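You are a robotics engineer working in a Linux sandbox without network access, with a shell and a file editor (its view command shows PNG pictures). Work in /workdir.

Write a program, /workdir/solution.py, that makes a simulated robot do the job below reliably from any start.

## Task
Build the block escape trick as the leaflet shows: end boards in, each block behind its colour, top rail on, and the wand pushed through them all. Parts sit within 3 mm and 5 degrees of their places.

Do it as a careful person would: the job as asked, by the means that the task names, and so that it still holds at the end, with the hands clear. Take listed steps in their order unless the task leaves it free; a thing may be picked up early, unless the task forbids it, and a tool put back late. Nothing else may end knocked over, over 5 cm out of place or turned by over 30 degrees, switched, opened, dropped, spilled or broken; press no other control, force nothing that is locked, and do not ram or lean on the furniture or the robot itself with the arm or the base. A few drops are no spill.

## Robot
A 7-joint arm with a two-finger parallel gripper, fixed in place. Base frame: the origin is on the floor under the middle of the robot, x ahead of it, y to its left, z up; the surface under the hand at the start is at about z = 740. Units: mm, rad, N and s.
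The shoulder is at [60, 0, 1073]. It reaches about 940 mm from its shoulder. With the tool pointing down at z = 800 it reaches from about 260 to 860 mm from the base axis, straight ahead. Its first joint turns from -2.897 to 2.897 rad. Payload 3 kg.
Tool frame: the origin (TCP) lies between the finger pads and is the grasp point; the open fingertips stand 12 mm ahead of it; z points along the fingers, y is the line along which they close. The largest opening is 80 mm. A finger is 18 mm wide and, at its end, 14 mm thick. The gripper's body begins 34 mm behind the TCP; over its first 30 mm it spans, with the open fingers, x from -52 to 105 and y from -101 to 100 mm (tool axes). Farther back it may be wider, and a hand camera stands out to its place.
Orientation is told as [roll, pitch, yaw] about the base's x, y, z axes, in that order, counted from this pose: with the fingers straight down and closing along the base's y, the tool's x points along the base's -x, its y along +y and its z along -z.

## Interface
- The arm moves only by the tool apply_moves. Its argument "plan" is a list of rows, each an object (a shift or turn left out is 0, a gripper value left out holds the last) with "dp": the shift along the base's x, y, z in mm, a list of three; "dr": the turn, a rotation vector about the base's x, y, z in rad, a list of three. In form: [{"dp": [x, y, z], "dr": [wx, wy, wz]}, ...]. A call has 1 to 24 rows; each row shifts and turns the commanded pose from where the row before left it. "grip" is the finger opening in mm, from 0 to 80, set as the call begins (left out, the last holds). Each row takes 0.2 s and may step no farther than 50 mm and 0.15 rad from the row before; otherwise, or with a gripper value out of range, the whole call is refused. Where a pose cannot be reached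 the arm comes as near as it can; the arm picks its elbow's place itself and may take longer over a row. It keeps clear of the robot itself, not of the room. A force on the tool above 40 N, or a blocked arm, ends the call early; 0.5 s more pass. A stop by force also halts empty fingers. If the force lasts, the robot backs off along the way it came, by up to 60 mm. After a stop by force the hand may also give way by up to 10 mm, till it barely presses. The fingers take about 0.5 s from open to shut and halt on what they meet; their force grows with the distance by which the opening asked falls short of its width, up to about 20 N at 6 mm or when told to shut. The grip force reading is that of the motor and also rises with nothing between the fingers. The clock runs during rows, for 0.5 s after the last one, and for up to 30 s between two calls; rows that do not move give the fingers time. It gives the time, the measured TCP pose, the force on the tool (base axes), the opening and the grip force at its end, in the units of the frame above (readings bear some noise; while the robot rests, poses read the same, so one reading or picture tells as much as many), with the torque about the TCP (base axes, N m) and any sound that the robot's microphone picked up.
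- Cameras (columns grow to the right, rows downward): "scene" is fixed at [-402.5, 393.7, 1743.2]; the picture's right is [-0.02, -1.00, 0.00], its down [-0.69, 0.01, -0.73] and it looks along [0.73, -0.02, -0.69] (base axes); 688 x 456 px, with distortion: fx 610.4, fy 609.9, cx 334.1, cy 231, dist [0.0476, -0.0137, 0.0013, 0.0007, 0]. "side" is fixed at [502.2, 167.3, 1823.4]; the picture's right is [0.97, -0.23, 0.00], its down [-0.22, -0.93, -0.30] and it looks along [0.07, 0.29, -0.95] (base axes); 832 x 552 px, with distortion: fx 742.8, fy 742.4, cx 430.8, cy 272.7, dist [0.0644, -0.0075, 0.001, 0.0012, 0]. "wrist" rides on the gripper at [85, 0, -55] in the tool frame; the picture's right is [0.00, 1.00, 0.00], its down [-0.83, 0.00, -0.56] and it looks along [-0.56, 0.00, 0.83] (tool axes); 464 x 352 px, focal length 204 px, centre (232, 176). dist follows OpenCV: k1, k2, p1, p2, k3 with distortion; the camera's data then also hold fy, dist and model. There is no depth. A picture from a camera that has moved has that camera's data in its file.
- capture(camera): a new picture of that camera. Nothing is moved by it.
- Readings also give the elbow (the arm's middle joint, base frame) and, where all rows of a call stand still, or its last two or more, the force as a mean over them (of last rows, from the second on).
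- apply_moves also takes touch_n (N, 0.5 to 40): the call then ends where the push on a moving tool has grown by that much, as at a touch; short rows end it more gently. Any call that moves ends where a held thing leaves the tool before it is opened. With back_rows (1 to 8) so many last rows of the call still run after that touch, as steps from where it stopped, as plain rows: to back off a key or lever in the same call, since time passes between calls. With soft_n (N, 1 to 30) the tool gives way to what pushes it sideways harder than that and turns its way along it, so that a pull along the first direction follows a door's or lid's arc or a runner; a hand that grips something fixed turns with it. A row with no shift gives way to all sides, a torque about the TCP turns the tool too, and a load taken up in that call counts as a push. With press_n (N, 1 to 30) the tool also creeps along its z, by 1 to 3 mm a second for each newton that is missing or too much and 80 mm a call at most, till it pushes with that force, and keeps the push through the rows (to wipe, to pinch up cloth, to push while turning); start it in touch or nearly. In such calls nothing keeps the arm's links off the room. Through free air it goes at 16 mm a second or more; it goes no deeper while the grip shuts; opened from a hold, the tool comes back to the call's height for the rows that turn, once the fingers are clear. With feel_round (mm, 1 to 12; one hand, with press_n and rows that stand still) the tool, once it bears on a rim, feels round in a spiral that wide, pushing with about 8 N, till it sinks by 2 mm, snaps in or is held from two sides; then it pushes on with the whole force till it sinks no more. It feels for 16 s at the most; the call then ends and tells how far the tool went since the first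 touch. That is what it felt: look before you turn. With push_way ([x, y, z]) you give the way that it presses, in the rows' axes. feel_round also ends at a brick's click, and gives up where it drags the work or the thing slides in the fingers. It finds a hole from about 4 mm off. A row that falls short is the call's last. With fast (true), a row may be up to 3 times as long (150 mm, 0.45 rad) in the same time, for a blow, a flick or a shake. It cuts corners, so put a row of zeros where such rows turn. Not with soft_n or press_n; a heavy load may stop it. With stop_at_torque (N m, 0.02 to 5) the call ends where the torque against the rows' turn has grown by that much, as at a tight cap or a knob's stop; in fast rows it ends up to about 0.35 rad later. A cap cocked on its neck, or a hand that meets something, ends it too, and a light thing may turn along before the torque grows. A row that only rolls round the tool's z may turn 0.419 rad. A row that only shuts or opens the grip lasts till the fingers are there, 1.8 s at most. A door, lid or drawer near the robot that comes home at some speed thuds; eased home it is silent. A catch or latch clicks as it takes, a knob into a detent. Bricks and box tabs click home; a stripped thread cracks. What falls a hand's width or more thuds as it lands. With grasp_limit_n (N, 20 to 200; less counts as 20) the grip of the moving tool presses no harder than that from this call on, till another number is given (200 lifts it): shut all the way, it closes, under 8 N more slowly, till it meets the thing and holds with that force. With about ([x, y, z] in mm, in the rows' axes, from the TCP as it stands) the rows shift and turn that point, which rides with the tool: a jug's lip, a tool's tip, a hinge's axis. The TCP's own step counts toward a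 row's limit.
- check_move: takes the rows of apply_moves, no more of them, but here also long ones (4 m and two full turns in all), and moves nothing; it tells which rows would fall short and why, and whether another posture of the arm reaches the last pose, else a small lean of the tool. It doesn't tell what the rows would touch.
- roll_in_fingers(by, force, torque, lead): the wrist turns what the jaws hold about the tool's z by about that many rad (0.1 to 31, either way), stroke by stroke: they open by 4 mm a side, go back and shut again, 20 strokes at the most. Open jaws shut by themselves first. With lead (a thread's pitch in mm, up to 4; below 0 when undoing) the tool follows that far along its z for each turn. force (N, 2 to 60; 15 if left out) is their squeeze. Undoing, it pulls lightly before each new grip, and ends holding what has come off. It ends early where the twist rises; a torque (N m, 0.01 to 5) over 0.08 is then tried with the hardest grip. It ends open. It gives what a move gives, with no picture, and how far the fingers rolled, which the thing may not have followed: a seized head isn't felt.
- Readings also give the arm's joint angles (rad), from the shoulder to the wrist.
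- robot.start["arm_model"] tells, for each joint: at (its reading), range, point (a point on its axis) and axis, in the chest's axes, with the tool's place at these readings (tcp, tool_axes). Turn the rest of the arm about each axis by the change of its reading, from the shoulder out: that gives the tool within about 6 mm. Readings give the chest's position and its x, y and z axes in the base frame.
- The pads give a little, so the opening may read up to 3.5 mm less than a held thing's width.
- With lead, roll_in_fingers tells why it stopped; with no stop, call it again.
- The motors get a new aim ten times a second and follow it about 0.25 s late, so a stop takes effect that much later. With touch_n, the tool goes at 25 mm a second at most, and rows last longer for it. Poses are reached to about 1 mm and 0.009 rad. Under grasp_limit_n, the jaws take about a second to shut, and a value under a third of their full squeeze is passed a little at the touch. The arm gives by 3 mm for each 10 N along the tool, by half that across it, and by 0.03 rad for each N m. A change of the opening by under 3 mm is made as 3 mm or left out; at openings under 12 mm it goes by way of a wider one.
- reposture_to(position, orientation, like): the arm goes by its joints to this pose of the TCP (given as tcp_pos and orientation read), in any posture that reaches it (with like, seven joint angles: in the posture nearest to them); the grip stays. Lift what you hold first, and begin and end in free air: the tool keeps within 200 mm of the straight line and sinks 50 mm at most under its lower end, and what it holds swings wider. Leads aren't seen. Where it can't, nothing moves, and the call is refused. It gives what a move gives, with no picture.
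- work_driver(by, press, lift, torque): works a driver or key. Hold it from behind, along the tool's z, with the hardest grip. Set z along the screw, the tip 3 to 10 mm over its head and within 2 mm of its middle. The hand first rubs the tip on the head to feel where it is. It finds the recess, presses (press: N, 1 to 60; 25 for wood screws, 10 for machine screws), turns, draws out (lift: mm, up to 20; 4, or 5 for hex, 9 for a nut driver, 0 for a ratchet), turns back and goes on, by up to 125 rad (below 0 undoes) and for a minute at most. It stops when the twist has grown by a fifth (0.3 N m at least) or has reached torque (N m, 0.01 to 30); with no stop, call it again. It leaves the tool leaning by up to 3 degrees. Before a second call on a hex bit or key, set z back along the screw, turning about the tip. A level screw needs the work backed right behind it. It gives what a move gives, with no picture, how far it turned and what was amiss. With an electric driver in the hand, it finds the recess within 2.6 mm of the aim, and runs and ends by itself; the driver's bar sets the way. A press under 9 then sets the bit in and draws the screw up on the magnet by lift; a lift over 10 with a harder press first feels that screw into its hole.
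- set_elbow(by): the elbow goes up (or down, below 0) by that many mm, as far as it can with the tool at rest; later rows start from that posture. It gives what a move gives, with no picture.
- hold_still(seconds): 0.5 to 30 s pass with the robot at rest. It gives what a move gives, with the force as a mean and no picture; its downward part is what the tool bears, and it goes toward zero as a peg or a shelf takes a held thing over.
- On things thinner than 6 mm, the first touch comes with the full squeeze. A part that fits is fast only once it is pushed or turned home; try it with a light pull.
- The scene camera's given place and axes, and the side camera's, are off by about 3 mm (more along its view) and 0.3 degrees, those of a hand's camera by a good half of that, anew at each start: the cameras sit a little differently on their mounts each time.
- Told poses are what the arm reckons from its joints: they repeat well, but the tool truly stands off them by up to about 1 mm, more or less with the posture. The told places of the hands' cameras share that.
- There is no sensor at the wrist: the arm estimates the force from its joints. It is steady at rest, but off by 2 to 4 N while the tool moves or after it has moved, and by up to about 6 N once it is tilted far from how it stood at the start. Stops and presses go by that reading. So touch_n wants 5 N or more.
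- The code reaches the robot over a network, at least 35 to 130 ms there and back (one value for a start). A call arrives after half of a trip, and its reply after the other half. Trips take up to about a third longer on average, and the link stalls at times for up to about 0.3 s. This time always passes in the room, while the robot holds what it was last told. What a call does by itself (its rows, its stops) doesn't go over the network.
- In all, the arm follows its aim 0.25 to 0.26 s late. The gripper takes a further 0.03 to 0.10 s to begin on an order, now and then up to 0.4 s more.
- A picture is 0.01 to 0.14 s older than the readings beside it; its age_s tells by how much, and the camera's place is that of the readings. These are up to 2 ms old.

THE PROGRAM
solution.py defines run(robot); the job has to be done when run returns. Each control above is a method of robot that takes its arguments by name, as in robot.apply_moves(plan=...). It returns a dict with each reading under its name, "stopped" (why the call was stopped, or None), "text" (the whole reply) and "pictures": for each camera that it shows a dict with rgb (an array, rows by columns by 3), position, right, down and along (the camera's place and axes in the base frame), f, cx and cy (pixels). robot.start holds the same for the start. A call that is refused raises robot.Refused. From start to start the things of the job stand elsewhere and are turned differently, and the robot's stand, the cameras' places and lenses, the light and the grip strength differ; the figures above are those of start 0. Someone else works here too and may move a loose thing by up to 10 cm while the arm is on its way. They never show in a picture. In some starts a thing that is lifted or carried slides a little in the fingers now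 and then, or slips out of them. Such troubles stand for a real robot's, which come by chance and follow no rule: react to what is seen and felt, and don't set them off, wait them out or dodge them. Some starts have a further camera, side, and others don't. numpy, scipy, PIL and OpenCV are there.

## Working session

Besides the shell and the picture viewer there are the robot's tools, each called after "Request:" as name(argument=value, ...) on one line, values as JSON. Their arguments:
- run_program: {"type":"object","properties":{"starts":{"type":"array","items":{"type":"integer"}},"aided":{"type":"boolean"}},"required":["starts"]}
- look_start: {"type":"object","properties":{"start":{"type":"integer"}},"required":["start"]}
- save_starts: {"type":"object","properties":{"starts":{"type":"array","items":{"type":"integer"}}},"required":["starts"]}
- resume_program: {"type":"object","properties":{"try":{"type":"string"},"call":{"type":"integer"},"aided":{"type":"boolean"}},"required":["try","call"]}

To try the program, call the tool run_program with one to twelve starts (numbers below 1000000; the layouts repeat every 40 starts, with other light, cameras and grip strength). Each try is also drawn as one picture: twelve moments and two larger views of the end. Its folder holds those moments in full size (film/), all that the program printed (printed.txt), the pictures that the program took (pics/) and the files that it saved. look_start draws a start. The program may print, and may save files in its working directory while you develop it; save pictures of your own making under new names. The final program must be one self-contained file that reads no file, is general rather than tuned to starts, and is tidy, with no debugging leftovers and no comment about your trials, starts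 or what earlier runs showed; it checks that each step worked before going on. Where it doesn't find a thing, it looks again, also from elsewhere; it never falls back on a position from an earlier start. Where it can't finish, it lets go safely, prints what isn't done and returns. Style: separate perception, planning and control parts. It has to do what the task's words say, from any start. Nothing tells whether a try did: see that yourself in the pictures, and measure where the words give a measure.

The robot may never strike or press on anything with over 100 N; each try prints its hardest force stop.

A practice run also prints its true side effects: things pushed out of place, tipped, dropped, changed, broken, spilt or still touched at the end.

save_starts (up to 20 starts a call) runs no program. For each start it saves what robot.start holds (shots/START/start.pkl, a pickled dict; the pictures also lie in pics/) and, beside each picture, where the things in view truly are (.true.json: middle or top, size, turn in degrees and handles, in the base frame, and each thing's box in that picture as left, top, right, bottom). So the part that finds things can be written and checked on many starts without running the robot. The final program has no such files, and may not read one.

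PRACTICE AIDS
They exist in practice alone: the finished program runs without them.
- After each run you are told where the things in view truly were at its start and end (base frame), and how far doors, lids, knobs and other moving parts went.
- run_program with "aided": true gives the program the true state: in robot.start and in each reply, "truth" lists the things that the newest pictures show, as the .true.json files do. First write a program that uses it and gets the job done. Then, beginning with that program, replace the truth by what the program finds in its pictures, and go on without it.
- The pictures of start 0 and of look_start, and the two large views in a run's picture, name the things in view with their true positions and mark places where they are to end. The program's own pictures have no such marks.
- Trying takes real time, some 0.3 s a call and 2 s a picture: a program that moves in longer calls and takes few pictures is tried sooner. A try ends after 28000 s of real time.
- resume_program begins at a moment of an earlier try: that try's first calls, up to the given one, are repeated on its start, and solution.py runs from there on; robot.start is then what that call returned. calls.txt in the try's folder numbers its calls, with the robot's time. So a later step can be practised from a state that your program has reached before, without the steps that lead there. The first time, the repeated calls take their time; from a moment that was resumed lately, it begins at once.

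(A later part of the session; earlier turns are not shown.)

```bash
cd /workdir; cat src/30_planning.py
```

```text
# ======================================================================================
# Planning
# ======================================================================================

SHOULDER = np.array([60.0, 0.0])
COLUMN = (Boxes.rod(TABLE, 930, 82) + Boxes.rod(930, 1250, 135)).at(shift(*SHOULDER) @ turn(-Y * QUARTER))
ROOM = COLUMN + Boxes.spanning((-1500, 1500, -1500, 1500, TABLE - 100, TABLE), (-400, 60, -100, 100, TABLE, 1250))
STANDOFF, LIFT, RELEASE = 70.0, 45.0, 9.0
CRUISE, SURVEY_CLEAR = TABLE + 125, TABLE + 335
MOST_LEAN = 57 * DEG


def polar(poses):
    """Poses of the tool as radius, azimuth, height, yaw against the azimuth, pitch and roll."""
    out = poses[..., :2, 3] - SHOULDER
    azimuth = np.arctan2(out[..., 1], out[..., 0])
    axes = poses @ TOOL_DOWN
    twist = wrap(np.arctan2(axes[..., 1, 0], axes[..., 0, 0]) - azimuth - 45 * DEG) + 45 * DEG
    pitch, roll = -np.arcsin(np.clip(axes[..., 2, 0], -1, 1)), np.arctan2(axes[..., 2, 1], axes[..., 2, 2])
    return np.stack([np.linalg.norm(out, axis=-1), azimuth, poses[..., 2, 3], twist, pitch, roll], -1)


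def from_polar(rows):
    return np.array([tool_pose([*(SHOULDER + radius * np.array([np.cos(azimuth), np.sin(azimuth)])), z],
                               azimuth + twist, pitch, roll) for radius, azimuth, z, twist, pitch, roll in rows])


def moved(poses, offsets):
    result = np.array(poses)
    result[..., :3, 3] += offsets
    return result


def lean(tools):
    return np.arccos(np.clip(-tools[..., 2, 2], -1, 1))


def effort(starts, goals):
    """A small cost of going from poses to others, by which a plan that is under way is kept."""
    change = np.abs(polar(goals) - polar(starts))
    return 0.1 * change[..., 3] + 0.5 * (change @ (1, 600, 1, 100, 100, 100) > 25)


def heading_of(picture):
    """The azimuth of the place on the table that a fixed camera looks at."""
    eye, along = np.array(picture['position']), np.array(picture['along'])
    return np.arctan2(*(eye + along * (TABLE - eye[2]) / along[2])[1::-1])


def survey_sweeps(heading):
    """Poses from which the camera looks straight down from high up: a first sweep, and two for a second look."""
    def pose(azimuth, radius):
        azimuth = heading + azimuth * DEG
        tool = tool_pose((0, 0, 0), azimuth + QUARTER, CAMERA_TILT)
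        return moved(tool, (radius * np.cos(azimuth), radius * np.sin(azimuth), 1170) - (tool @ CAMERA_MOUNT)[:3, 3])

    return [[pose(azimuth, radius) for azimuth in azimuths]
            for radius, azimuths in ((650, (-32, -5, 22, 48)), (560, (62, 35, 8, -19)), (690, (-50, -20, 10, 40)))]


class Reach:
    """The arm's kinematics, with its elbow up."""

    def __init__(self, model, chest, home):
        self.points, self.axes = carry(chest, model['point']), unit(np.array(model['axis']) @ chest[:3, :3].T)
        self.home, self.at = home, np.array(model['at'])
        self.low, self.high = np.array(model['range']).T
        self.low[3], self.high[3], self.low[5] = 0.72, 3.0, 0.1

    def forward(self, angles):
        poses = np.tile(np.eye(4), (len(angles), 1, 1))
        axes, points = [], []
        for axis, point, change in zip(self.axes, self.points, (angles - self.at).T):
            axes.append(poses[:, :3, :3] @ axis)
            points.append(poses[:, :3, :3] @ point + poses[:, :3, 3])
            link = np.tile(np.eye(4), (len(angles), 1, 1))
            link[:, :3, :3] = Rotation.from_rotvec(np.outer(change, axis)).as_matrix()
            link[:, :3, 3] = point - link[:, :3, :3] @ point
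            poses = poses @ link
        poses = poses @ self.home
        return poses, np.concatenate([np.cross(axes, poses[:, :3, 3] - points) / 300, axes], 2).transpose(1, 2, 0)

    def margin(self, goals):
        """How far the joints stay from their limits at these poses; below 0 where one is out of reach."""
        change = polar(goals) - polar(self.home)
        angles = np.tile([self.at[0], 0.3, 0, 1.9, 0, 0.9, self.at[6]], (len(goals), 1))
        angles[:, 0] += change[:, 1]
        angles[:, 6] -= change[:, 3]
        for _ in range(14):
            poses, jacobian = self.forward(angles)
            jacobian[:, :, 2] = 0
            turns = Rotation.from_matrix(goals[:, :3, :3] @ poses[:, :3, :3].transpose(0, 2, 1)).as_rotvec()
            miss = np.hstack([(goals - poses)[:, :3, 3] / 300, turns])
            across = jacobian.transpose(0, 2, 1)
            step = (across @ np.linalg.solve(jacobian @ across + 1e-3 * np.eye(6), miss[..., None]))[..., 0]
            angles += step / np.maximum(1, 2 * np.abs(step).max(1, keepdims=True))
            angles[:, 3] = np.maximum(angles[:, 3], 0.6)
        margin = np.minimum(angles - self.low, self.high - angles).min(1)
        return np.where(np.linalg.norm(miss, axis=1) < 0.005, margin, -1.0)


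GRASP = np.dtype([('pose', 'f8', (4, 4)), ('width', 'f8'), ('cost', 'f8')])


def pinches(axis, width, point, depths, cost=0.0, pitches=(0, 10, 20, 35, 45), roll=0.0):
    """Poses of the tool in a part's frame that close along an axis; depths tell how far the TCP stays back."""
    square = np.roll(axis, 1)
    angles = sorted({(quarter + way * pitch) % 360 for quarter in (0, 90, 180, 270) for pitch in pitches for way in (-1, 1)})
    found = []
    for angle, way, (depth, extra) in itertools.product(angles, (-1, 1), depths.items()):
        ahead = turn(axis * angle * DEG)[:3, :3] @ square
        pose = frame(np.cross(way * axis, ahead), way * axis, ahead, point) @ turn(X * roll * DEG) @ shift(z=-depth)
        found.append((pose, width, cost + extra))
    return np.array(found, GRASP)


def clear_of(shape, grasps):
    grasps = np.concatenate(grasps)
    return grasps[HAND_BODY.clearance(grasps['pose'], shape.solids) > 5]


def block_grasps(shape):
    depths = {6: 0.0, 9: 0.6, 3: 0.6}
    return clear_of(shape, [pinches(axis, CUBE, 0 * X, depths, cost) for axis, cost in ((X, 1.5), (Y, 0), (Z, 0))])


def board_grasps():
    return clear_of(BOARD, [pinches(X, 12, 7 * Z, {2: 0.0, 6: 0.5}), pinches(Y, 44, 3 * Z, {3: 1.0, 8: 1.3})])


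def rail_grasps():
    """The rail is best held near its middle, with the camera over a mortise; a rolled grasp adds reach."""
    groups = []
    for x, roll in itertools.product((0, -30, 30, -55, 55, -66, 66, -106, 106, -120, 120), (0, -4, 4, -8, 8, -12, 12, -15, 15)):
        depths = {4: 0.0, 6.5: 0.5} if not roll else {5: 0.0, 8: 0.8}
        group = pinches(Y, 38 + 0.15 * abs(roll), x * X, depths, 0.4 * abs(roll) + 2 * bool(roll), (0, 10, 20), roll)
        towards = x * np.sign(group['pose'][:, 0, 0])
        group['cost'] += (abs(x) / 75) ** 3 + 1.5 * (towards < 45)
        groups.append(group[np.abs(group['pose'][:, 2, 2]) > 0.8])
    return clear_of(RAIL, groups)


def wand_grasps(offsets, rolls, price):
    groups = [pinches(Y, 12, way * x * X, {4: 0.0}, price * x ** 2, (0, 10, 20, 30)) for x in offsets for way in (-1, 1)]
    grasps = np.concatenate([group[group['pose'][:, 2, 2] < -0.8] for group in groups])
    rolled = [grasps.copy() for _ in rolls]
    for group, roll in zip(rolled, rolls):
        group['pose'] = turn(X * roll * DEG) @ group['pose']
    return clear_of(WAND, rolled)


GRASPS = {BOARD: board_grasps(), RAIL: rail_grasps(), WAND: wand_grasps((5, 30, 60, 110), range(-30, 31, 10), 80 ** -2),
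          **{shape: block_grasps(shape) for shape in BLOCKS.values()}}
PUSHING_GRASPS = wand_grasps((30, 60, 90, 115, 130, 139, 143, 146), range(-20, 21, 10), 0)


class Load:
    """A thing in the hand, and the grasp that holds it."""

    def __init__(self, thing, grasp):
        self.thing, self.grasp = thing, grasp.copy()

    def allow_for(self, error):
        """Takes in that part of the tool's error in grasping which the closing fingers do not take out."""
        move, spin = difference(np.eye(4), error)
        self.grasp['pose'] = self.grasp['pose'] @ shift(move[0], 0, move[2]) @ turn(Y * spin[1])


def body(gap, load):
    """The hand and what it holds, in the tool frame."""
    hand = HAND_BODY + fingers(gap)
    return hand + load.thing.shape.solids.at(inverse(load.grasp['pose'])) if load else hand


class Place:
    """Where a part is to be let go: a pose in the frame of an anchor, or of the base without one.

    The part comes in straight from hover mm back, and is between the walls that take it for the last entry mm.
    """

    def __init__(self, anchor, local, hover, entry, back=Z, cost=0.0):
        self.anchor, self.local, self.local_back = anchor, local, back
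        self.hover, self.entry, self.cost, self.misses = hover, entry, cost, 0

    @property
    def pose(self):
        return self.anchor.pose @ self.local if self.anchor else self.local

    @property
    def back(self):
        return self.anchor.pose[:3, :3] @ self.local_back if self.anchor else self.local_back


BLOCK_Z, BOARD_Z = PLINTH_TOP + 11, PLINTH_TOP + 16
RAIL_Z = BOARD_Z + SHOULDER_Z + 6
WAND_HOME = shift(z=BLOCK_Z - (BORE / 2 - WAND_RADIUS))


def assign_places(scene):
    """Gives each part its places on the plinth, and returns the parts in the leaflet's steps."""
    plinth, colours = scene.plinth, scene.dot_colours()
    slots = [Place(plinth, shift(way * SLOT_X, 0, BOARD_Z), hover=45, entry=12) for way in (-1, 1)]
    for board in scene.boards:
        board.places = slots
    for x, colour in zip(POCKET_X, colours):
        scene.blocks[colour].places = [Place(plinth, shift(x, 0, BLOCK_Z), hover=48, entry=5)]
    scene.rail.places = [Place(plinth, shift(z=RAIL_Z), hover=28, entry=13.5)]
    scene.wand.places = [Place(plinth, shift(way * out, 0, BLOCK_Z), hover=SLOT_X + 28 + WAND_END - out,
                               entry=SLOT_X + 6 + WAND_END - out, back=way * X, cost=out / 40 - 0.5 * way)
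                         for way in (-1, 1) for out in (93, 123, 153, 183)]
    blocks = list(scene.blocks.values())
    return [scene.boards, blocks[:3], blocks[3:], [scene.rail], [scene.wand]]


class Planner:
    def __init__(self, scene, reach):
        self.scene, self.reach = scene, reach
        self.failed = []

    def obstacles(self, *without):
        """The room and the things in it; those that are only roughly known are taken as larger."""
        rough = (self.scene.basket, self.scene.leaflet)
        bulky = sum((t.shape.solids.at(t.pose).grown(5) for t in rough if t.pose is not None), ROOM)
        return bulky + self.scene.solids(*rough, *without)

    def strain(self, stops, widths, wider, obstacles):
        """How awkward each row of tool poses is for the hand and the arm; infinite where it cannot be done."""
        count = stops.shape[1]
        cost = 2.5 * lean(stops[:, 0]) + 3 * lean(stops[:, 0]) ** 2
        for pose in self.failed:
            cost += 2.0 * (np.abs((stops[:, 0] - pose) * (60, 60, 60, 1)).max((1, 2)) < 8)

        def charge(chosen, measure, least, ample, price):
            chosen = chosen & np.isfinite(cost)
            if chosen.any():
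                room = measure(stops[chosen].reshape(-1, 4, 4)).reshape(-1, count).min(1)
                lack = np.maximum(ample - room, 0) / (ample - least)
                cost[chosen] += np.where(room < least, np.inf, price * (lack + 2 * lack ** 4))

        for width in np.unique(widths):
            charge(widths == width, lambda poses: fingers(width, wider).clearance(poses, obstacles, 4.0), 0, 4, 1.2)
        charge(True, lambda poses: HAND_BODY.clearance(poses, obstacles, 10.0), 1, 10, 1.2)
        charge(True, self.reach.margin, 0, 0.15, 0.6)
        return cost

    def picking(self, thing, pose, grasps):
        """The cost of each grasp on a thing that lies at a pose, and the best opening for it."""
        tools = pose @ grasps['pose']
        stops = np.stack([tools @ shift(z=-back) for back in (0, 25, STANDOFF)] + [moved(tools, LIFT * Z)], 1)
        obstacles, wider = self.obstacles(thing), np.array([14, 9, 6])
        costs = np.array([self.strain(stops, grasps['width'], w, obstacles) + 0.1 * (14 - w) for w in wider])
        return costs.min(0) + grasps['cost'], grasps['width'] + wider[costs.argmin(0)]

    def is_free(self, thing, place):
        scene, solids = self.scene, thing.shape.solids
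        seated = [part for part in scene.parts if part.seat is not None and part is not thing]
        return (all(part.seat is not place for part in seated)
                and solids.clearance(place.pose, scene.solids(thing, *seated, *scene.furniture))[0] > 0
                and solids.clearance(moved(place.pose, place.back * place.hover), self.obstacles(thing))[0] > 3)

    def placing(self, thing, places, grasps):
        """For each grasp: the least cost of letting the thing go at one of the places, which, and the tool's pose."""
        obstacles, symmetries = self.obstacles(thing), np.array(thing.shape.symmetries)
        best, which, goals = np.full(len(grasps), np.inf), np.zeros(len(grasps), int), np.zeros((len(grasps), 4, 4))
        for index, place in enumerate(places):
            tools = place.pose @ symmetries[:, None] @ grasps['pose']
            way, grasp = np.nonzero(lean(tools) < (33 * DEG if thing.shape is WAND else MOST_LEAN))
            if not len(way) or not self.is_free(thing, place):
                continue
            tools = tools[way, grasp]
            hovers = moved(tools, place.back * place.hover)
            stops = np.stack([tools, (tools + hovers) / 2, hovers, moved(hovers, LIFT * Z), tools @ shift(z=-STANDOFF)], 1)
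            cost = (self.strain(stops, grasps['width'][grasp], RELEASE, obstacles) + place.cost
                    + effort(thing.pose @ grasps['pose'][grasp], hovers))
            for k in np.nonzero(np.isfinite(cost))[0]:
                if cost[k] < best[grasp[k]]:
                    best[grasp[k]], which[grasp[k]], goals[grasp[k]] = cost[k], index, tools[k]
        return best, which, goals

    def good_grasps(self, thing, pose, grasps, hand):
        """Those of the grasps that can be made on the thing at a pose, the easiest first, with costs and openings."""
        grasps = grasps[lean(pose @ grasps['pose']) < MOST_LEAN]
        cost, gaps = self.picking(thing, pose, grasps)
        cost += effort(hand, pose @ grasps['pose'] @ shift(z=-STANDOFF))
        order = np.argsort(cost)[:min(np.isfinite(cost).sum(), 240)]
        return grasps[order], cost[order], gaps[order]

    def grasp(self, thing, hand, direct=True, indirect=True):
        """The grasp and the opening by which to take a part to its place or, failing that, to a spare place."""
        grasps, cost, gaps = self.good_grasps(thing, thing.pose, GRASPS[thing.shape], hand)
        if direct and len(grasps):
            total = cost + self.placing(thing, thing.places, grasps)[0]
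            if np.isfinite(total.min()):
                return grasps[total.argmin()], gaps[total.argmin()]
        spare = self.spare_place(thing, grasps, cost) if indirect and len(grasps) else None
        return spare and (grasps[spare[1]], gaps[spare[1]])

    def hindrance(self, thing, hand):
        """A loose part that keeps the thing from being taken to its place, and that can be moved itself."""
        loose = [p for p in self.scene.parts if p.seat is None and p.pose is not None and p is not thing]
        for part in sorted(loose, key=lambda p: apart(p.pose, thing.pose)[0]):
            pose, part.pose = part.pose, None
            helps = self.grasp(thing, hand)
            part.pose = pose
            if helps and self.grasp(part, hand, direct=False):
                return part
        return None

    def spare_poses(self, thing):
        """Ways to set a thing down on bare table, those that are near and have room first."""
        shape, places = thing.shape, workplace(45)
        places = places[np.abs(np.linalg.norm(places - SHOULDER, axis=1) - 530) < 150]
        poses = resting_poses(shape, places[self.scene.bare_table(places, 50)], shape.radius / 4, shape.rests)
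        ends = poses[:, None, :2, 3] + shape.solids.corners()[[0, 7]] @ poses[:, :2, :3].transpose(0, 2, 1)
        poses = poses[self.scene.bare_table(ends.reshape(-1, 2), 25).reshape(-1, 2).all(1)]
        room = shape.solids.clearance(poses, self.scene.solids(thing), 60.0)
        cost = np.linalg.norm(poses[:, :2, 3] - thing.pose[:2, 3], axis=1) - 6 * room
        return poses[[k for k in np.argsort(cost) if room[k] > 25]]

    def spare_place(self, thing, grasps, costs):
        """A place on the table from which the part can go on to its own, and which of the grasps serves it best."""
        onward = GRASPS[thing.shape].copy()
        onward['cost'] += self.placing(thing, thing.places, onward)[0]
        onward = onward[np.argsort(onward['cost'])[:min(np.isfinite(onward['cost']).sum(), 80)]]
        poses = self.spare_poses(thing)
        poses = poses[(lean(poses[:, None] @ onward['pose']) < MOST_LEAN).any(1)]
        found = []
        for pose in poses[:90]:
            places = [Place(None, moved(pose, rise * Z), hover=LIFT, entry=0, cost=rise) for rise in (0, 4, 8)]
            cost, which, _ = self.placing(thing, places, grasps)
            best = (costs + cost).argmin()
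            if np.isfinite(cost[best]):
                usable = onward[lean(pose @ onward['pose']) < MOST_LEAN]
                total = (costs + cost)[best] + self.picking(thing, pose, usable)[0].min()
                found += [(total, places[which[best]], best)] if np.isfinite(total) else []
            if len(found) == 8:
                break
        return min(found, key=lambda f: f[0])[1:] if found else None

    def place(self, load, places):
        """At which of the places to let go of the load, and the tool's pose there."""
        cost, which, goals = self.placing(load.thing, places, load.grasp[None])
        return (places[which[0]], goals[0]) if np.isfinite(cost[0]) else None

    def stroke(self, wand, hand):
        """For the wand that is part way in: a grasp on its free end, the opening, and the shift to push it by."""
        plinth = self.scene.plinth.pose
        way_home = plinth[:3, 0] * ((plinth @ WAND_HOME - wand.pose)[:3, 3] @ plinth[:3, 0])
        grasps, cost, gaps = self.good_grasps(wand, wand.pose, PUSHING_GRASPS, hand)
        options = []
        for share in np.linspace(1, 0.2, 5) if len(grasps) else ():
            tools = moved(wand.pose @ grasps['pose'], share * way_home)
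            stops = np.stack([tools, moved(tools, -share * way_home / 2), tools @ shift(z=-STANDOFF)], 1)
            total = cost + self.strain(stops, grasps['width'], RELEASE, self.obstacles(wand)) + 8 * np.sqrt(1 - share)
            options += [(total.min(), total.argmin(), share)] if np.isfinite(total.min()) else []
        if not options:
            return None
        _, best, share = min(options)
        return grasps[best], gaps[best], share * way_home

    def viewpoint(self, target, distance, yaw, slant, load):
        """A pose from which the camera sees the target well, about from that distance, side and slant."""
        options = np.array(list(itertools.product(np.arange(-170, 181, 10) * DEG, (-10, 0, 12, 25), (1, 1.3, 1.7, 2.3))))
        towards = np.array([-np.sin(25 * DEG), 0, np.cos(25 * DEG)])
        tools = np.array([tool_pose(target, yaw + side, pitch * DEG)
                          @ shift(*(-CAMERA_MOUNT[:3, 3] - towards * distance * scale)) for side, pitch, scale in options])
        cost = np.abs(options[:, 0]) + 2 * np.abs((25 - options[:, 1]) * DEG - slant) + 2 * options[:, 2]
        obstacles = self.obstacles(load and load.thing)
        tall = self.scene.solids(*self.scene.parts, self.scene.plinth, self.scene.block_tray, self.scene.wand_tray)
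        cost += 3 * tall.hide((tools @ CAMERA_MOUNT)[:, :3, 3], np.asarray(target, float))
        fine = (body(MAX_GAP, load).clearance(tools, obstacles) > 20) & (self.reach.margin(tools) > 0.08)
        fine &= tools[:, 2, 3] > CRUISE - 25
        return tools[fine][cost[fine].argmin()] if fine.any() else None

    def path(self, start, goal, gap, load):
        """Poses that lead from one to another, over and round the things between, or None."""
        a, b = polar(start), polar(goal)
        routes = [[a, b]] if apart(start, goal)[0] < 60 or min(a[2], b[2]) > CRUISE else []
        for rise, (inner, outer) in itertools.product((-30, 0, 40, 90, 160), ((0, 999), (400, 640), (400, 500))):
            top = max(a[2], b[2], CRUISE + rise) + max(rise, 0) / 2
            routes.append([a, *([np.clip(end[0], inner, outer), end[1], top, *end[3:]] for end in (a, b)), b])
        obstacles, hand = self.obstacles(load and load.thing), body(gap, load)
        least = min(6, hand.clearance([start, goal], obstacles).min() - 1)
        rated = []
        for route in routes:
            rows = [a]
            for p, q in zip(np.array(route), np.array(route[1:])):
                run = np.linalg.norm((q - p)[:3] * (1, max(p[0], q[0]), 1))
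                spin = np.linalg.norm([(q - p)[1] + (q - p)[3], *(q - p)[4:]])
                rows += list(np.linspace(p, q, int(np.ceil(max(run / 36, spin / 0.13))) + 1)[1:])
            poses = from_polar(rows + [b] * (len(rows) == 1))
            room = hand.clearance(poses, obstacles, 28.0)
            if room.min() > least:
                low = np.maximum(CRUISE - poses[:, 2, 3], 0) / 30
                rated.append((len(poses) + low.sum() + 6 * (((28 - room) / 14) ** 2).sum(), poses))
        for _, poses in sorted(rated, key=lambda r: r[0]):
            if len(poses) < 3 or self.reach.margin(poses[1:-1]).min() > -0.02:
                return poses[1:]
        return None
```

```bash
cd /workdir; ls runs | tail; cut -c1-260 runs/011_start0/printed.txt
```

```text
008_start47
008_start48
008_start49
008_start51
008_start54
008_start62
009_start5
010_start5
011_start0
011_start5
[13s c9 p4] locate plinth True [506.6 373.2 751.9] q348/0.52 err [ 0.6 -0.8 -3.1] 0.2
[13s c9 p4] locate block tray True [421.2 612.2 736.6] q149/0.46 
[13s c9 p4] locate wand tray True [854.5 303.4 737.7] q89/0.45 
[13s c9 p4] locate basket True [228.  836.1 740.2] q33/0.47 err [  2.    2.1 -41.8] 0.1
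[13s c9 p4] locate leaflet True [706.4 564.4 741.2] q46/0.68 
[38s c17 p8] calibrate True [-0.2  0.6 -3.7] [-0.  -0.1 -0.1] err [0.8 0.1 0. ] 0.3
[38s c17 p8] locate top rail True [873.6 322.8 762. ] q100/0.47 err [ 2.6  2.8 -0. ] -1.6
[38s c17 p8] locate wand True [835.8 284.9 761.7] q111/0.46 err [-0.2  0.9 -0.3] 0.1
[46s c21 p10] locate yellow block True [376.8 661.4 761.8] q133/0.54 err [ 0.8 -0.6 -0.2] 0.5
[46s c21 p10] locate red block True [415.5 519.9 761.7] q111/0.53 err [ 0.5 -0.1 -0.3] 1.1
[46s c21 p10] locate green block True [420.4 611.7 761.8] q119/0.52 err [ 0.4 -0.3 -0.2] -0.2
[46s c21 p10] locate blue block True [372.  569.6 761.8] q85/0.42 err [-0.  -0.4 -0.2] 0.8
[46s c21 p10] locate orange block True [463.8 562.2 762. ] q139/0.55 err [ 0.8  0.2 -0. ] -0.1
[46s c21 p10] locate purple block True [328.6 619.4 761.5] q89/0.43 err [ 0.6  0.4 -0.5] 0.3
[46s c21 p10] locate end board True [444.3 685.9 774.5] q53/0.26 err [ 0.3 -0.1  0.5] -0.0
[46s c21 p10] locate end board True [496.9 625.6 774.6] q50/0.22 err [-0.1 -0.4  0.6] 0.1
[57s c23 p11]   track end board True [ 0.5 -0.2 -0.4] [-0.1 -0.   0.1] q26/0.33 err [0.2 0.4 0. ] 0.1 
[62s c26 p11] SEIZE end board w12 gap26 at [0. 0. 9.] r786 tw-20 p-0 ro-0 read 11.9 off [1.  0.  0.3] [0.  0.1 0. ]
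[68s c30 p12]   held end board True [ 0.1 -0.1  0.8] [ 0.6  0.1 -0. ] q17/0.38 err [0.4 0.1 0.2] 0.5
[68s c30 p12]   plinth True [ 0.5 -0.2  0.4] [ 0.  -0.  -0.1] err [ 0.3 -0.2  0.4] 0.2
[73s c33 p12] INSERT r470 tw-70 p-1 ro0  mouth [ 0.1 -0.5  0.6] [-0.2 -0.  -0.2] -> [ 0.1 -0.5  0.6] [-0.2 -0.  -0.2] n0 end [-0.1 -0.3  0.1] [0.2 0.4 0.1] touch [1.4, 0.8, 0.9]
[76s c36 p13]   plinth True [-0.2  0.2 -0.1] [ 0. -0.  0.] err [ 0.6 -0.2  0.3] 0.3
[76s c36 p13]   track end board True [ 0.4  0.6 -0.4] [-0.  -0.1 -0.5] q38/0.55 err [ 0.6 -0.5  0. ] -0.3 SEAT [ 0.4  0.6 -0.4] [-0.  -0.1 -0.5]
[80s c38 p14]   track end board True [ 0.2 -0.2 -0.2] [-0.1  0.  -0.3] q24/0.30 err [-0.1 -0.1  0.4] -0.2 
[84s c41 p14] SEIZE end board w12 gap26 at [0. 0. 9.] r763 tw-14 p0 ro-0 read 11.9 off [ 0.7  0.  -0.2] [0.  0.2 0. ]
[91s c45 p15]   held end board True [-0.  -0.2  0.3] [ 0.3 -0.  -0. ] q18/0.35 err [-0.   0.4  0.4] -0.3
[91s c45 p15]   plinth True [-0.7  0.1  0.1] [0. 0. 0.] err [1.  0.3 0.5] 0.3
[95s c48 p15] INSERT r696 tw-76 p-0 ro-0  mouth [-0.  -0.5  0. ] [0.4 0.4 0.1] -> [-0.  -0.5  0. ] [0.4 0.4 0.1] n0 end [ 0.6 -0.5  0.4] [-0.4 -0.5 -0.1] touch [0.5, -1.1, 1.3]
[98s c51 p16]   plinth True [-0.3 -0.2  0.1] [ 0.  0. -0.] err [1.  0.6 0.6] 0.3
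[98s c51 p16]   track end board True [ 0.7 -0.5 -0.2] [0.1 0.  0.3] q41/0.60 err [ 0.4 -0.   0.4] 0.6 SEAT [ 0.7 -0.5 -0.2] [0.1 0.  0.3]
[102s c53 p17]   track yellow block True [ 0.   0.  -0.1] [-0.  -0.  -0.4] q73/0.60 err [ 0.8 -0.6 -0.2] 0.2 
[107s c56 p17] SEIZE yellow block w32 gap46 at [-0.  0.  6.] r733 tw-17 p-0 ro0 read 31.8 off [ 0.8  0.  -0. ] [ 0.  -0.1  0. ]
[112s c60 p18]   held yellow block True [ 0.1 -0.2 -0.1] [-0.1  0.4  0. ] q48/0.50 err [ 0.7  0.4 -0.7] 0.4
[112s c60 p18]   plinth True [ 0.4  0.3 -0.9] [-0.  0. -0.] err [ 1.   0.1 -0.3] 0.3
[117s c63 p18] INSERT r599 tw16 p-0 ro0  mouth [ 0.1 -0.2  0.3] [-0.3 -0.2 -0.1] -> [ 0.1 -0.2  0.3] [-0.3 -0.2 -0.1] n0 end [ 0.5  0.2 -0.2] [-0.3  0.2  0.1] touch [0.6, 1.9, 0.4]
[120s c66 p19]   plinth True [-0.  -0.1  0.2] [-0.  0. -0.] err [ 0.9  0.2 -0.1] 0.2
[120s c66 p19]   track yellow block True [0.8 0.4 0.6] [ 0.  -0.  -0.1] q66/0.59 err [-0.2  0.2  0.5] 0.1 SEAT [0.8 0.4 0.6] [ 0.  -0.  -0.1]
[124s c68 p20]   track red block True [ 0.1 -0.   0.1] [ 0.1  0.2 -0.1] q55/0.45 err [ 0.4 -0.  -0.2] 0.9 
[129s c71 p20] SEIZE red block w32 gap46 at [-0.  0.  6.] r630 tw82 p0 ro-0 read 31.8 off [-0.3  0.  -0.3] [ 0.  -0.1  0. ]
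[135s c75 p21]   held red block True [-0. -0.  0.] [ 0.2  0.4 -0. ] q46/0.47 err [-0.1 -0.  -0.3] 0.4
[135s c75 p21]   plinth True [ 0.1 -0.1 -0.1] [-0. -0. -0.] err [ 0.8  0.1 -0.2] 0.2
[142s c79 p21] SETBACK in insert : the red block did not go in
[143s c81 p22]   held red block True [-0.1 -0.3  0.3] [ 0.3  0.1 -0. ] q48/0.48 err [-0.3 -0.2 -0.3] 0.4
[143s c81 p22]   plinth True [-0.1  0.2  0.1] [-0. -0.  0.] err [ 1.   0.1 -0.1] 0.3
[148s c84 p22] INSERT r635 tw15 p-1 ro-0  mouth [ 0.2 -0.   0.2] [ 0.1 -0.1 -0.2] -> [ 0.2 -0.   0.2] [ 0.1 -0.1 -0.2] n0 end [-0.  -0.4  0.6] [0.1 0.1 0.3] touch [0.1, -0.2, 0.4]
[150s c87 p23]   plinth True [ 0.3 -0.2 -0.1] [-0.  0.  0.] err [ 0.7 -0.  -0.2] 0.3
[150s c87 p23]   track red block True [ 0.  -0.4 -0.1] [-0.  -0.   0.3] q22/0.29 err [ 0.3  0.1 -0.3] 0.6 SEAT [ 0.  -0.4 -0.1] [-0.  -0.   0.3]
[154s c89 p24]   track green block True [0.1 0.1 0.1] [-0.1  0.2 -0. ] q42/0.35 err [ 0.2 -0.3 -0. ] -0.3 
[159s c92 p24] SEIZE green block w32 gap46 at [-0.  0.  6.] r710 tw66 p0 ro-0 read 31.8 off [0.6 0.  0.3] [ 0. -0.  0.]
[165s c96 p25]   held green block True [-0.2 -0.2  0.4] [ 0.1  0.2 -0. ] q26/0.27 err [ 0.3 -0.1  0.2] -0.0
[165s c96 p25]   plinth True [-0.2 -0.   0.1] [-0.  0.  0.] err [ 0.8  0.1 -0.1] 0.3
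[171s c100 p25] SETBACK in insert : the green block did not go in
[173s c103 p26]   held green block True [-0.1  0.  -0.3] [ 0.  0. -0.] q24/0.25 err [-0.2 -0.5  0.2] 0.4
[173s c103 p26]   plinth True [ 0.1  0.1 -0.1] [-0.  0.  0.] err [ 0.8  0.  -0.2] 0.3
[179s c107 p26] SETBACK in insert : the green block did not go in
[181s c110 p27]   held green block True [0.  0.  0.5] [-0. -0. -0.] q25/0.25 err [ 0.2  0.1 -0.1] 0.3
[181s c110 p27]   plinth True [-0.1  0.   0.1] [-0.  0. -0.] err [ 0.9  0.  -0.1] 0.3
[187s c114 p27] SETBACK in insert : the green block did not go in
[189s c117 p28]   held green block True [ 0.1 -0.3 -0.2] [ 0.2  0.  -0. ] q25/0.26 err [ 0.6 -0.8 -0. ] 0.3
[189s c117 p28]   plinth True [-0.   0.1  0.1] [-0.  0. -0.] err [ 1. -0. -0.] 0.3
[195s c121 p28] INSERT r669 tw14 p-0 ro-0  mouth [ 0.5 -0.5 -0.5] [-0.5  0.2 -0.1] -> [ 0.5  0.2 -0.6] [-0.1 -0.1 -0.1] n1 end [ 0.8 -0.3  0.1] [-0.1  0.1  0.1] touch [0.2, 1.5, 1.7]
[198s c124 p29]   plinth True [-0.1 -0.2 -0.3] [-0. -0.  0.] err [ 0.9  0.2 -0.3] 0.3
[198s c124 p29]   track green block True [ 0.8 -0.2  0.4] [ 0.   0.  -0.2] q29/0.40 err [ 0.3 -0.6  0.2] 0.1 SEAT [ 0.8 -0.2  0.4] [ 0.   0.  -0.2]
[201s c126 p30]   track blue block True [ 0.1 -0.1 -0.1] [-0.1 -0.1 -0.2] q58/0.48 err [ 0.1 -0.3 -0.3] 0.5 
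[206s c129 p30] SEIZE blue block w32 gap46 at [-0.  0.  6.] r649 tw-20 p0 ro-0 read 31.8 off [1.  0.  0.1] [0.  0.4 0. ]
[212s c133 p31]   held blue block True [ 0.1 -0.1 -0.1] [-0.1  0.4  0. ] q59/0.60 err [ 0.3  0.3 -0.8] -0.1
[212s c133 p31]   plinth True [ 0.1 -0.  -0.1] [ 0. -0. -0.] err [ 0.8  0.2 -0.4] 0.3
[218s c137 p31] INSERT r496 tw19 p-0 ro0  mouth [ 1.2 -0.  -0.1] [0.  0.  0.3] -> [-0.4  0.1 -0.1] [ 0.   0.1 -0.1] n1 end [-0.3  0.2 -0. ] [ 0.  -0.   0.1] touch [0.6, -0.3, 0.2]
[221s c140 p32]   plinth True [-0.  -0.1  0.2] [-0.  0. -0.] err [ 0.7  0.2 -0.2] 0.2
[221s c140 p32]   track blue block True [-0.1  0.3 -0. ] [-0.   0.  90.9] q29/0.50 err [ 0.   0.2 -0.3] -88.9 SEAT [-0.1  0.3 -0. ] [ -0.   -0.  -89.1]
[221s c140 p32] SETBACK in check : the blue block does not sit right
[224s c142 p33]   track blue block True [ 0.1  0.1 -0.2] [ 0.   0.  89.8] q28/0.50 err [ 0.1  0.3 -0.5] 0.9 
[229s c145 p33] SEIZE blue block w32 gap46 at [-0.  0.  6.] r497 tw20 p-0 ro0 read 31.8 off [ 0.3  0.  -0. ] [0.  0.1 0. ]
[232s c149 p34]   held blue block True [ 0.2 -0.3 -0.1] [0.  0.1 0. ] q59/0.61 err [ 0.8  0.6 -1.1] 0.4
[232s c149 p34]   plinth True [ 0.2  0.1 -0.1] [-0.  0. -0.] err [ 0.7 -0.  -0.3] 0.2
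[238s c153 p34] INSERT r496 tw19 p-0 ro0  mouth [ 0.8  0.1 -0.7] [-0.1  0.1 -0.2] -> [-0.3  0.6 -0.7] [-0.1  0.1  0.3] n1 end [-0.3 -0.2 -0.4] [-0.1 -0.1 -0.3] touch [-0.5, -0.4, -0.2]
[241s c156 p35]   plinth True [-0.2  0.2 -0.2] [ 0. -0. -0.] err [ 1.   0.  -0.4] 0.2
[241s c156 p35]   track blue block True [ 0.2 -0.3 -0.2] [-0.  -0.  89.6] q26/0.47 err [ 0.6  0.3 -0.8] 89.8 SEAT [ 0.2 -0.3 -0.2] [-0.  -0.  89.6]
[241s c156 p35] SETBACK in check : the blue block does not sit right
[244s c158 p36]   track blue block True [ 0.   0.2 -0. ] [-0.   0.  90.1] q25/0.44 err [ 0.7  0.4 -0.8] -0.0 
[249s c161 p36] SEIZE blue block w32 gap46 at [-0.  0.  6.] r497 tw19 p-0 ro-0 read 31.8 off [-0.3  0.  -0.5] [ 0.  -0.1  0. ]
[252s c165 p37]   held blue block True [ 0.7 -0.2  0.3] [0.1 0.1 0. ] q59/0.61 err [ 0.5  0.6 -0.9] 0.4
[252s c165 p37]   plinth True [-0.1 -0.3  0.1] [-0. -0.  0.] err [ 0.8  0.3 -0.3] 0.2
[257s c168 p37] INSERT r497 tw19 p-0 ro-0  mouth [-0.5  0.4 -0.7] [ 0.2  0.  -0.2] -> [-0.5  0.4 -0.7] [ 0.2  0.  -0.2] n0 end [-0.2 -0.5 -0.3] [ 0.2 -0.1  0.2] touch [-1.2, -0.2, 0.3]
[260s c171 p38]   plinth True [0.  0.1 0.1] [ 0.  0. -0.] err [ 0.9  0.2 -0.2] 0.2
[260s c171 p38]   track blue block True [ 0.5 -0.4  0.1] [-0.  -0.   0.3] q25/0.45 err [ 0.2  0.1 -0.3] 0.5 SEAT [ 0.5 -0.4  0.1] [-0.  -0.   0.3]
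[264s c173 p39]   track orange block True [ 0.   0.  -0.3] [-0.1 -0.   0.1] q76/0.62 err [ 0.7  0.2 -0.4] -0.0 
[268s c176 p39] SEIZE orange block w32 gap46 at [-0.  0.  6.] r692 tw-13 p-0 ro0 read 31.8 off [0.3 0.  0.1] [ 0.  -0.2  0. ]
[274s c180 p40]   held orange block True [ 0.  -0.2 -0.1] [-0.1  0.1  0. ] q35/0.36 err [ 0.1 -0.  -0.6] 0.2
[274s c180 p40]   plinth True [ 0.4  0.  -0.1] [-0.  0. -0.] err [ 0.7 -0.1 -0.3] 0.2
[280s c184 p40] INSERT r530 tw18 p-0 ro0  mouth [ 0.9  0.3 -0.5] [ 0.3 -0.1  0.1] -> [-0.4 -0.1 -1. ] [-0.2  0.1 -0.1] n1 end [-0.6  0.1 -0.3] [-0.2 -0.1 -0.1] touch [-1.0, 1.1, -0.9]
[282s c187 p41]   plinth True [-0.2  0.1  0.3] [-0.  0.  0.] err [ 0.9  0.  -0.1] 0.2
[282s c187 p41]   track orange block True [0.1 0.2 0.4] [ 0.   0.  -0.1] q29/0.38 err [-0.1 -0.1  0.3] 0.1 SEAT [0.1 0.2 0.4] [ 0.   0.  -0.1]
[286s c189 p42]   track purple block True [ 0.1 -0.   0. ] [ 0.   0.1 -0. ] q60/0.50 err [ 0.6  0.5 -0.5] 0.3 
[292s c192 p42] SEIZE purple block w32 gap46 at [-0.  0.  6.] r675 tw65 p-0 ro-0 read 31.8 off [-0.7  0.   0.4] [ 0.  -0.2  0. ]
[297s c196 p43]   held purple block True [-0.2 -0.2  0.8] [ 0.2  0.5 -0. ] q51/0.53 err [-0.5 -0.8 -0.3] 0.3
[297s c196 p43]   plinth True [-0.  -0.2 -0.2] [ 0.  -0.   0.1] err [ 0.7  0.2 -0.3] 0.3
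[305s c202 p43] SETBACK in insert : the purple block did not go in
[307s c205 p44]   held purple block True [ 0.4 -0.1 -0.4] [ 0.1  0.  -0. ] q48/0.50 err [-0.3 -0.5 -0.2] -0.1
[307s c205 p44]   plinth True [-0.4  0.1 -0.2] [ 0. -0.  0.] err [ 1.   0.5 -0.5] 0.3
[312s c208 p44] INSERT r566 tw17 p-1 ro-0  mouth [ 0.4  0.  -1. ] [0.1 0.2 0.4] -> [ 0.4  0.  -1. ] [0.1 0.2 0.4] n0 end [0.2 0.1 0.4] [ 0.1 -0.2 -0.4] touch [-0.2, 0.3, 0.4]
[315s c211 p45]   plinth True [0.2 0.1 0. ] [ 0.  0. -0.] err [ 1.   0.3 -0.5] 0.3
[315s c211 p45]   track purple block True [-0.2 -0.   0.3] [ 0.   0.  -1.1] q22/0.30 err [-0.   0.4 -0.2] -0.8 SEAT [-0.2 -0.   0.3] [ 0.   0.  -1.1]
[325s c213 p46]   track top rail True [-0.3  4.   0.6] [-0.   0.1  1.6] q94/0.61 err [-0.2 -0.1  0.6] -0.0 
[337s c216 p46] SEIZE top rail w40 gap46 at [120.    1.7   7.8] r829 tw-74 p-0 ro12 read 38.8 off [ 0.4 -0.   0.6] [ 0.  -0.2 -0. ]
[347s c220 p47]   held top rail True [  7.4  -4.7 -21. ] [-2.7 -9.6  2.1] q8/0.17 err [-2.6  4.1  3.4] -0.2
[348s c222 p48]   held top rail True [-5.8 -0.4 -2.4] [-3.5 -2.1  0.1] q24/0.52 err [0.3 0.6 0.1] -0.1
[353s c225 p48] INSERT r653 tw-85 p-12 ro6 spare mouth [ 0.4  0.  -1. ] [0.1 0.2 0.4] -> [ 0.4  0.  -1. ] [0.1 0.2 0.4] n0 end [ 0.2  0.  -2.6] [0.2 0.3 0. ] None [-1.0, -0.1, 0.3]
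[364s c230 p49]   track top rail True [-0.1  2.8 -1.1] [ 0.  -0.2 -0.2] q64/0.38 err [-0.4 -0.6 -0.2] 0.5 
[370s c233 p49] SEIZE top rail w38 gap52 at [-55.    0.    6.5] r693 tw111 p-0 ro-0 read 37.6 off [-0.4  0.  -0.5] [ 0.  -0.1  0. ]
[377s c237 p50]   held top rail True [ 0.6  0.  -0.2] [-0.  -0.3 -0.2] q41/0.55 err [ 0.1 -0.3 -0.4] -0.0
[377s c237 p50]   plinth True [-0.7 -0.1 -0.2] [-0. -0.  0.] err [ 1.2  1.  -0.6] 0.3
[384s c243 p50] INSERT r637 tw195 p0 ro0  mouth [ 0.2 -0.1  0.4] [-0.1 -0.3 -0.2] -> [-0.   0.3  0.3] [-0.1 -0.  -0.2] n3 end [-0.1 -0.4  0.7] [ 0.1 -0.1  0.2] touch [-1.1, 0.1, 1.5]
[387s c246 p51]   plinth True [ 1.2 -0.2  0.4] [-0. -0.  0.] err [ 0.4  0.  -0.3] 0.3
[387s c246 p51]   track top rail True [-0.6 -0.5  0.1] [-0.  -0.2  0.1] q86/0.55 err [ 0.4 -0.2 -0.6] 0.4 SEAT [-0.6 -0.5  0.1] [-0.  -0.2  0.1]
[399s c249 p52]   track wand True [-0.9 -0.4 -0.1] [-0.   0.2  0.1] q80/0.43 err [ 0.8  0.5 -0.4] 0.2 
[406s c252 p52] SEIZE wand w12 gap18 at [30.   0.7  3.9] r814 tw-67 p0 ro10 read 10.7 off [ 0.2 -0.  -0.1] [-0.   0.2 -0. ]
[412s c256 p53]   plinth False [0. 0. 0.] [-0.  0.  0.] err [ 0.4  0.  -0.3] 0.3
[412s c256 p53] HUNT plinth
[418s c260 p55] locate plinth False   
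[423s c264 p57] locate plinth False   
[432s c268 p59] locate plinth False   
[438s c272 p61] locate plinth False   
[446s c276 p63] locate plinth False   
[453s c280 p65] locate plinth False   
[461s c284 p67] locate plinth False   
[470s c288 p69] locate plinth False   
[479s c292 p71] locate plinth False   
[488s c296 p73] locate plinth False   
[496s c300 p75] locate plinth False   
[502s c304 p77] locate plinth False   
[506s c308 p79] locate plinth False   
[514s c312 p81] locate plinth False   
[522s c316 p83] locate plinth False   
[532s c321 p85] locate plinth False   
Not finished: the plinth was not found
[532s c321 p85] cpu 73
```

```bash
cd /workdir; cat dev/vis.py dev/pics.py dev/plantest.py; tail -30 runs/011_start5/printed.txt | cut -c1-260
```

```text
import sys; sys.path.insert(0,'/workdir/dev')
import json, pickle, glob, re
from sol import *
def old(d,n,gap=80,mount=np.eye(4)):
    j=json.load(open(f'{d}/pics/{n:03d}_wrist.json')); j['rgb']=cv2.imread(f'{d}/pics/{n:03d}_wrist.png')[:,:,::-1].copy()
    cam=frame(j['right'],j['down'],j['along'],j['position']); tool=cam@inverse(CAMERA_MOUNT)
    return View(j,tool,gap,mount)
def tpose(t): return upright(*t['centre'],t['yaw']*DEG)
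def image(v,gain=1.3,k=4):
    im=np.clip(v.light**(1/2.2)*255*gain,0,255).astype(np.uint8)[:,:,::-1]
    return cv2.resize(im,None,fx=k,fy=k,interpolation=cv2.INTER_CUBIC)
def overlay(v,shape,pose,im=None,k=4,gain=1.3,col=(0,255,255),blockers=Boxes()):
    if im is None: im=image(v,gain,k)
    c=Contour(shape,pose,v,blockers,2)
    for p in c.pixels: cv2.circle(im,tuple(np.round(((p+0.5)*k-0.5)*16).astype(int).tolist()),16,col,-1,cv2.LINE_AA,4)
    return im,c
def crop(v,shape,pose,size=400,gain=1.3,blockers=Boxes(),text=''):
    px=v.project(shape.solids.at(pose).corners()); px=np.clip(px,0,v.size); lo,hi=px.min(0),px.max(0)
    m=(lo+hi)/2; h=max((hi-lo).max()/2*1.25,12); k=size/(2*h)
    M=np.array([[k,0,size/2-k*m[0]],[0,k,size/2-k*m[1]]])
    im=cv2.warpAffine(np.clip(v.light**(1/2.2)*255*gain,0,255).astype(np.uint8)[:,:,::-1].copy(),M,(size,size),flags=cv2.INTER_CUBIC)
    c=Contour(shape,pose,v,blockers,2)
    for p in c.pixels: cv2.circle(im,tuple(np.round((M@[*p,1])*16).astype(int).tolist()),20,(0,255,255),-1,cv2.LINE_AA,4)
    cv2.putText(im,text,(3,14),0,0.5,(255,255,255),1)
    return im
def sheet(ims,cols,out='/workdir/v/m.png'):
    ims=list(ims)
    while len(ims)%cols: ims.append(ims[0]*0)
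    cv2.imwrite(out,np.vstack([np.hstack(ims[r:r+cols]) for r in range(0,len(ims),cols)]))
np.set_printoptions(precision=2,suppress=True,linewidth=170)
def dataset(which=None):
    for f in sorted(glob.glob('/workdir/runs/008_*/log.pkl')):
        s=int(re.search(r'start(\d+)',f).group(1))
        if which and s not in which: continue
        d=pickle.load(open(f,'rb')); T={}
        for l in d['log']:
            for k,t in enumerate(l['truth']):
                n=t['name']
                if 'yaw' not in t: continue
                if n=='end board': n+=str(k%2)
                T[n]=tpose(t)
        yield s,[(l['tag'],View(l['pic'],l['tool'],l['gap'],np.eye(4))) for l in d['log'] if l['cam']=='wrist'],T
def truth(T,n):
    P=T[n].copy()
    if 'tray' in n or 'basket' in n or 'leaflet' in n: P[2,3]=TABLE
    if 'leaflet' in n: P=P@shift(y=-96.5)
    return P
SH={'weighted plinth':PLINTH,'block tray':BLOCK_TRAY,'wand tray':WAND_TRAY,'washing basket':BASKET,'block escape leaflet':LEAFLET,'end board0':BOARD,'end board1':BOARD,'top rail':RAIL,'black wand':WAND,**{c+' block':s for c,s in BLOCKS.items()}}
def solids(T,names):
    b=Boxes()
    for n in names: b=b+SH[n].solids.at(truth(T,n))
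    return b
def runlog(d):
    d=glob.glob(f'/workdir/runs/{d}*')[0] if not d.startswith('/') else d
    return {e['n']:e for e in pickle.load(open(d+'/log.pkl','rb'))['views']}
def lview(e): return View(e['pic'],e['tool'],e['gap'],e['mount'],e['cast'])
def lscene(e):
    sc=Scene(); sc.mount,sc.cast=e['mount'],e['cast']
    for t,(n,p,s) in zip(sc.furniture+sc.parts,e['poses']): t.pose=p
    if e['load']:
        c=[t for t in sc.parts if t.name==e['load'][0]]
        P=e['tool']@inverse(e['load'][1])
        t=c[0] if len(c)==1 else min(c,key=lambda t:[s for n,p,s in e['poses']][(sc.furniture+sc.parts).index(t)]*1e4+apart(t.pose,P)[0])
        t.pose=P; sc.held=t
    return sc
from vis import *
L=runlog(sys.argv[1]); k=float(sys.argv[2]); cols=int(sys.argv[3]); ims=[]
for n in sys.argv[4:]:
    o=n.endswith('o'); n=int(n.rstrip('o')); e=L[n]; v=lview(e); im=image(v,1.0,k)
    if o:
        sc=lscene(e)
        for t in sc.furniture+sc.parts:
            if t.pose is not None and carry(inverse(v.pose),t.pose[:3,3])[2]>20: overlay(v,t.shape,t.pose,im,k,blockers=sc.blockers(t))
    cv2.putText(im,str(n),(4,18),0,0.6,(255,255,255),2); ims.append(im)
sheet(ims,cols)
from vis import *
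import time
L=pickle.load(open('/workdir/dev/layouts.pkl','rb'))
def make(s):
    T,st=L[s]; sc=Scene()
    m={'weighted plinth':sc.plinth,'block tray':sc.block_tray,'wand tray':sc.wand_tray,'washing basket':sc.basket,'block escape leaflet':sc.leaflet,'end board0':sc.boards[0],'end board1':sc.boards[1],'top rail':sc.rail,'black wand':sc.wand,**{c+' block':t for c,t in sc.blocks.items()}}
    for n,t in m.items():
        if n in T: t.pose=T[n].copy()
    home=tool_pose(st['tcp_pos'],*st['orientation'][::-1])
    chest=frame(*st['chest axes'],st['chest position'])
    sc.leaflet.pose[2,3]=TABLE
    sc.bare_table=lambda places,radius: np.ones(len(places),bool)
    return sc,Planner(sc,Reach(st['arm_model'],chest,home)),home
def desc(T):
    p=polar(T); return 'r%.0f tw%.0f p%.0f ro%.0f'%(p[0],p[3]/DEG,p[4]/DEG,p[5]/DEG)
ORDER=['green','red','yellow','purple','orange','blue']
def sim(s,setup=None):
    sc,pl,hand=make(s); out=[]
    sc.dot_colours=lambda:ORDER
    steps=assign_places(sc)
    if setup: setup(sc)
    def move(t,hand,direct=True):
        t0=time.process_time()
        g=pl.grasp(t,hand,direct)
        if g is None: return None
        grasp,gap=g; tool=t.pose@grasp['pose']
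        p1=pl.path(hand,tool@shift(z=-STANDOFF),gap,None)
        load=Load(t,grasp)
        pp=pl.place(load,t.places) if direct else None; spare=pp is None
        if spare: pp=pl.place(load,[pl.spare_place(t,grasp[None],0)[0]])
        place,goal=pp
        p2=pl.path(moved(tool,45*Z),moved(goal,place.back*place.hover),grasp['width'],load)
        t.pose=place.pose; t.seat=None if spare else place
        out.append(f"  {t.name:13s} {'SPARE' if spare else ''} w{grasp['width']:.0f} gap{gap:.0f} at{grasp['pose'][:3,3].round()} pick {desc(tool)} place {desc(goal)} {place.local[0,3]:.0f} paths {None if p1 is None else len(p1)} {None if p2 is None else len(p2)} t={time.process_time()-t0:.1f}")
        return goal@shift(z=-STANDOFF)
    for step in steps:
        step=[t for t in step if t.seat is None]
        while step:
            t=step[0] if len(step)==1 else next((t for t in step if pl.grasp(t,hand,indirect=False)),step[0])
            step.remove(t)
            for k in range(4):
                h=move(t,hand)
                if h is None:
                    o=pl.hindrance(t,hand)
                    if o is None: out.append(f'  {t.name}: NO GRASP'); t.seat=t.places[0]; t.pose=t.seat.pose; break
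                    out.append('  HINDRANCE '+o.name); h=move(o,hand,False)
                hand=h
                if t.seat: break
            else: out.append('  LOOP '+t.name)
    t=sc.wand; t.pose=moved(t.pose,-2*Z)
    for k in range(5):
        r=pl.stroke(t,hand)
        if r is None: out.append('  wand NO STROKE'); break
        grasp,gap,sh=r; tool=t.pose@grasp['pose']; p1=pl.path(hand,tool@shift(z=-STANDOFF),gap,None)
        t.pose=moved(t.pose,sh); hand=moved(tool,sh)@shift(z=-STANDOFF); o=(inverse(sc.plinth.pose)@t.pose)[0,3]
        out.append(f"     wand stroke gap{gap:.0f} at{grasp['pose'][:3,3].round()} {desc(tool)} to {o:.0f} path {None if p1 is None else len(p1)}")
        if abs(o)<0.5: break
    return out
if __name__=='__main__':
    for s in map(int,sys.argv[1:]):
        print(s); print('\n'.join(sim(s)),flush=True)
[414s c249 p55] SETBACK in check : the wand is not to be seen in its place
[414s c249 p55] cpu 58
Traceback (most recent call last):
  File "solution.py", line 1817, in run
    _run(Proxy(robot))
    ~~~~^^^^^^^^^^^^^^
  File "solution.py", line 1711, in run
    builder.build()
    ~~~~~~~~~~~~~^^
  File "solution.py", line 1704, in build
    self.persist(self.push_wand)
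    ~~~~~~~~~~~~^^^^^^^^^^^^^^^^
  File "solution.py", line 1419, in persist
    return action(*arguments)
  File "solution.py", line 1773, in outer
    r = inner(self, *a, **k)
  File "solution.py", line 1683, in push_wand
    chosen = self.approach(wand, self.planner.stroke)
  File "solution.py", line 1773, in outer
    r = inner(self, *a, **k)
  File "solution.py", line 1515, in approach
    chosen = plan(thing, self.arm.aim)
  File "solution.py", line 1246, in stroke
    way_home = plinth[:3, 0] * ((plinth @ WAND_HOME - wand.pose)[:3, 3] @ plinth[:3, 0])
                                 ~~~~~~~~~~~~~~~~~~~^~~~~~~~~~~
TypeError: unsupported operand type(s) for -: 'float' and 'NoneType'
```

```bash
cd /workdir/dev; python3 pics.py 011_start0 1.6 2 32 32o 53 53o
```

```text
(no output)
```

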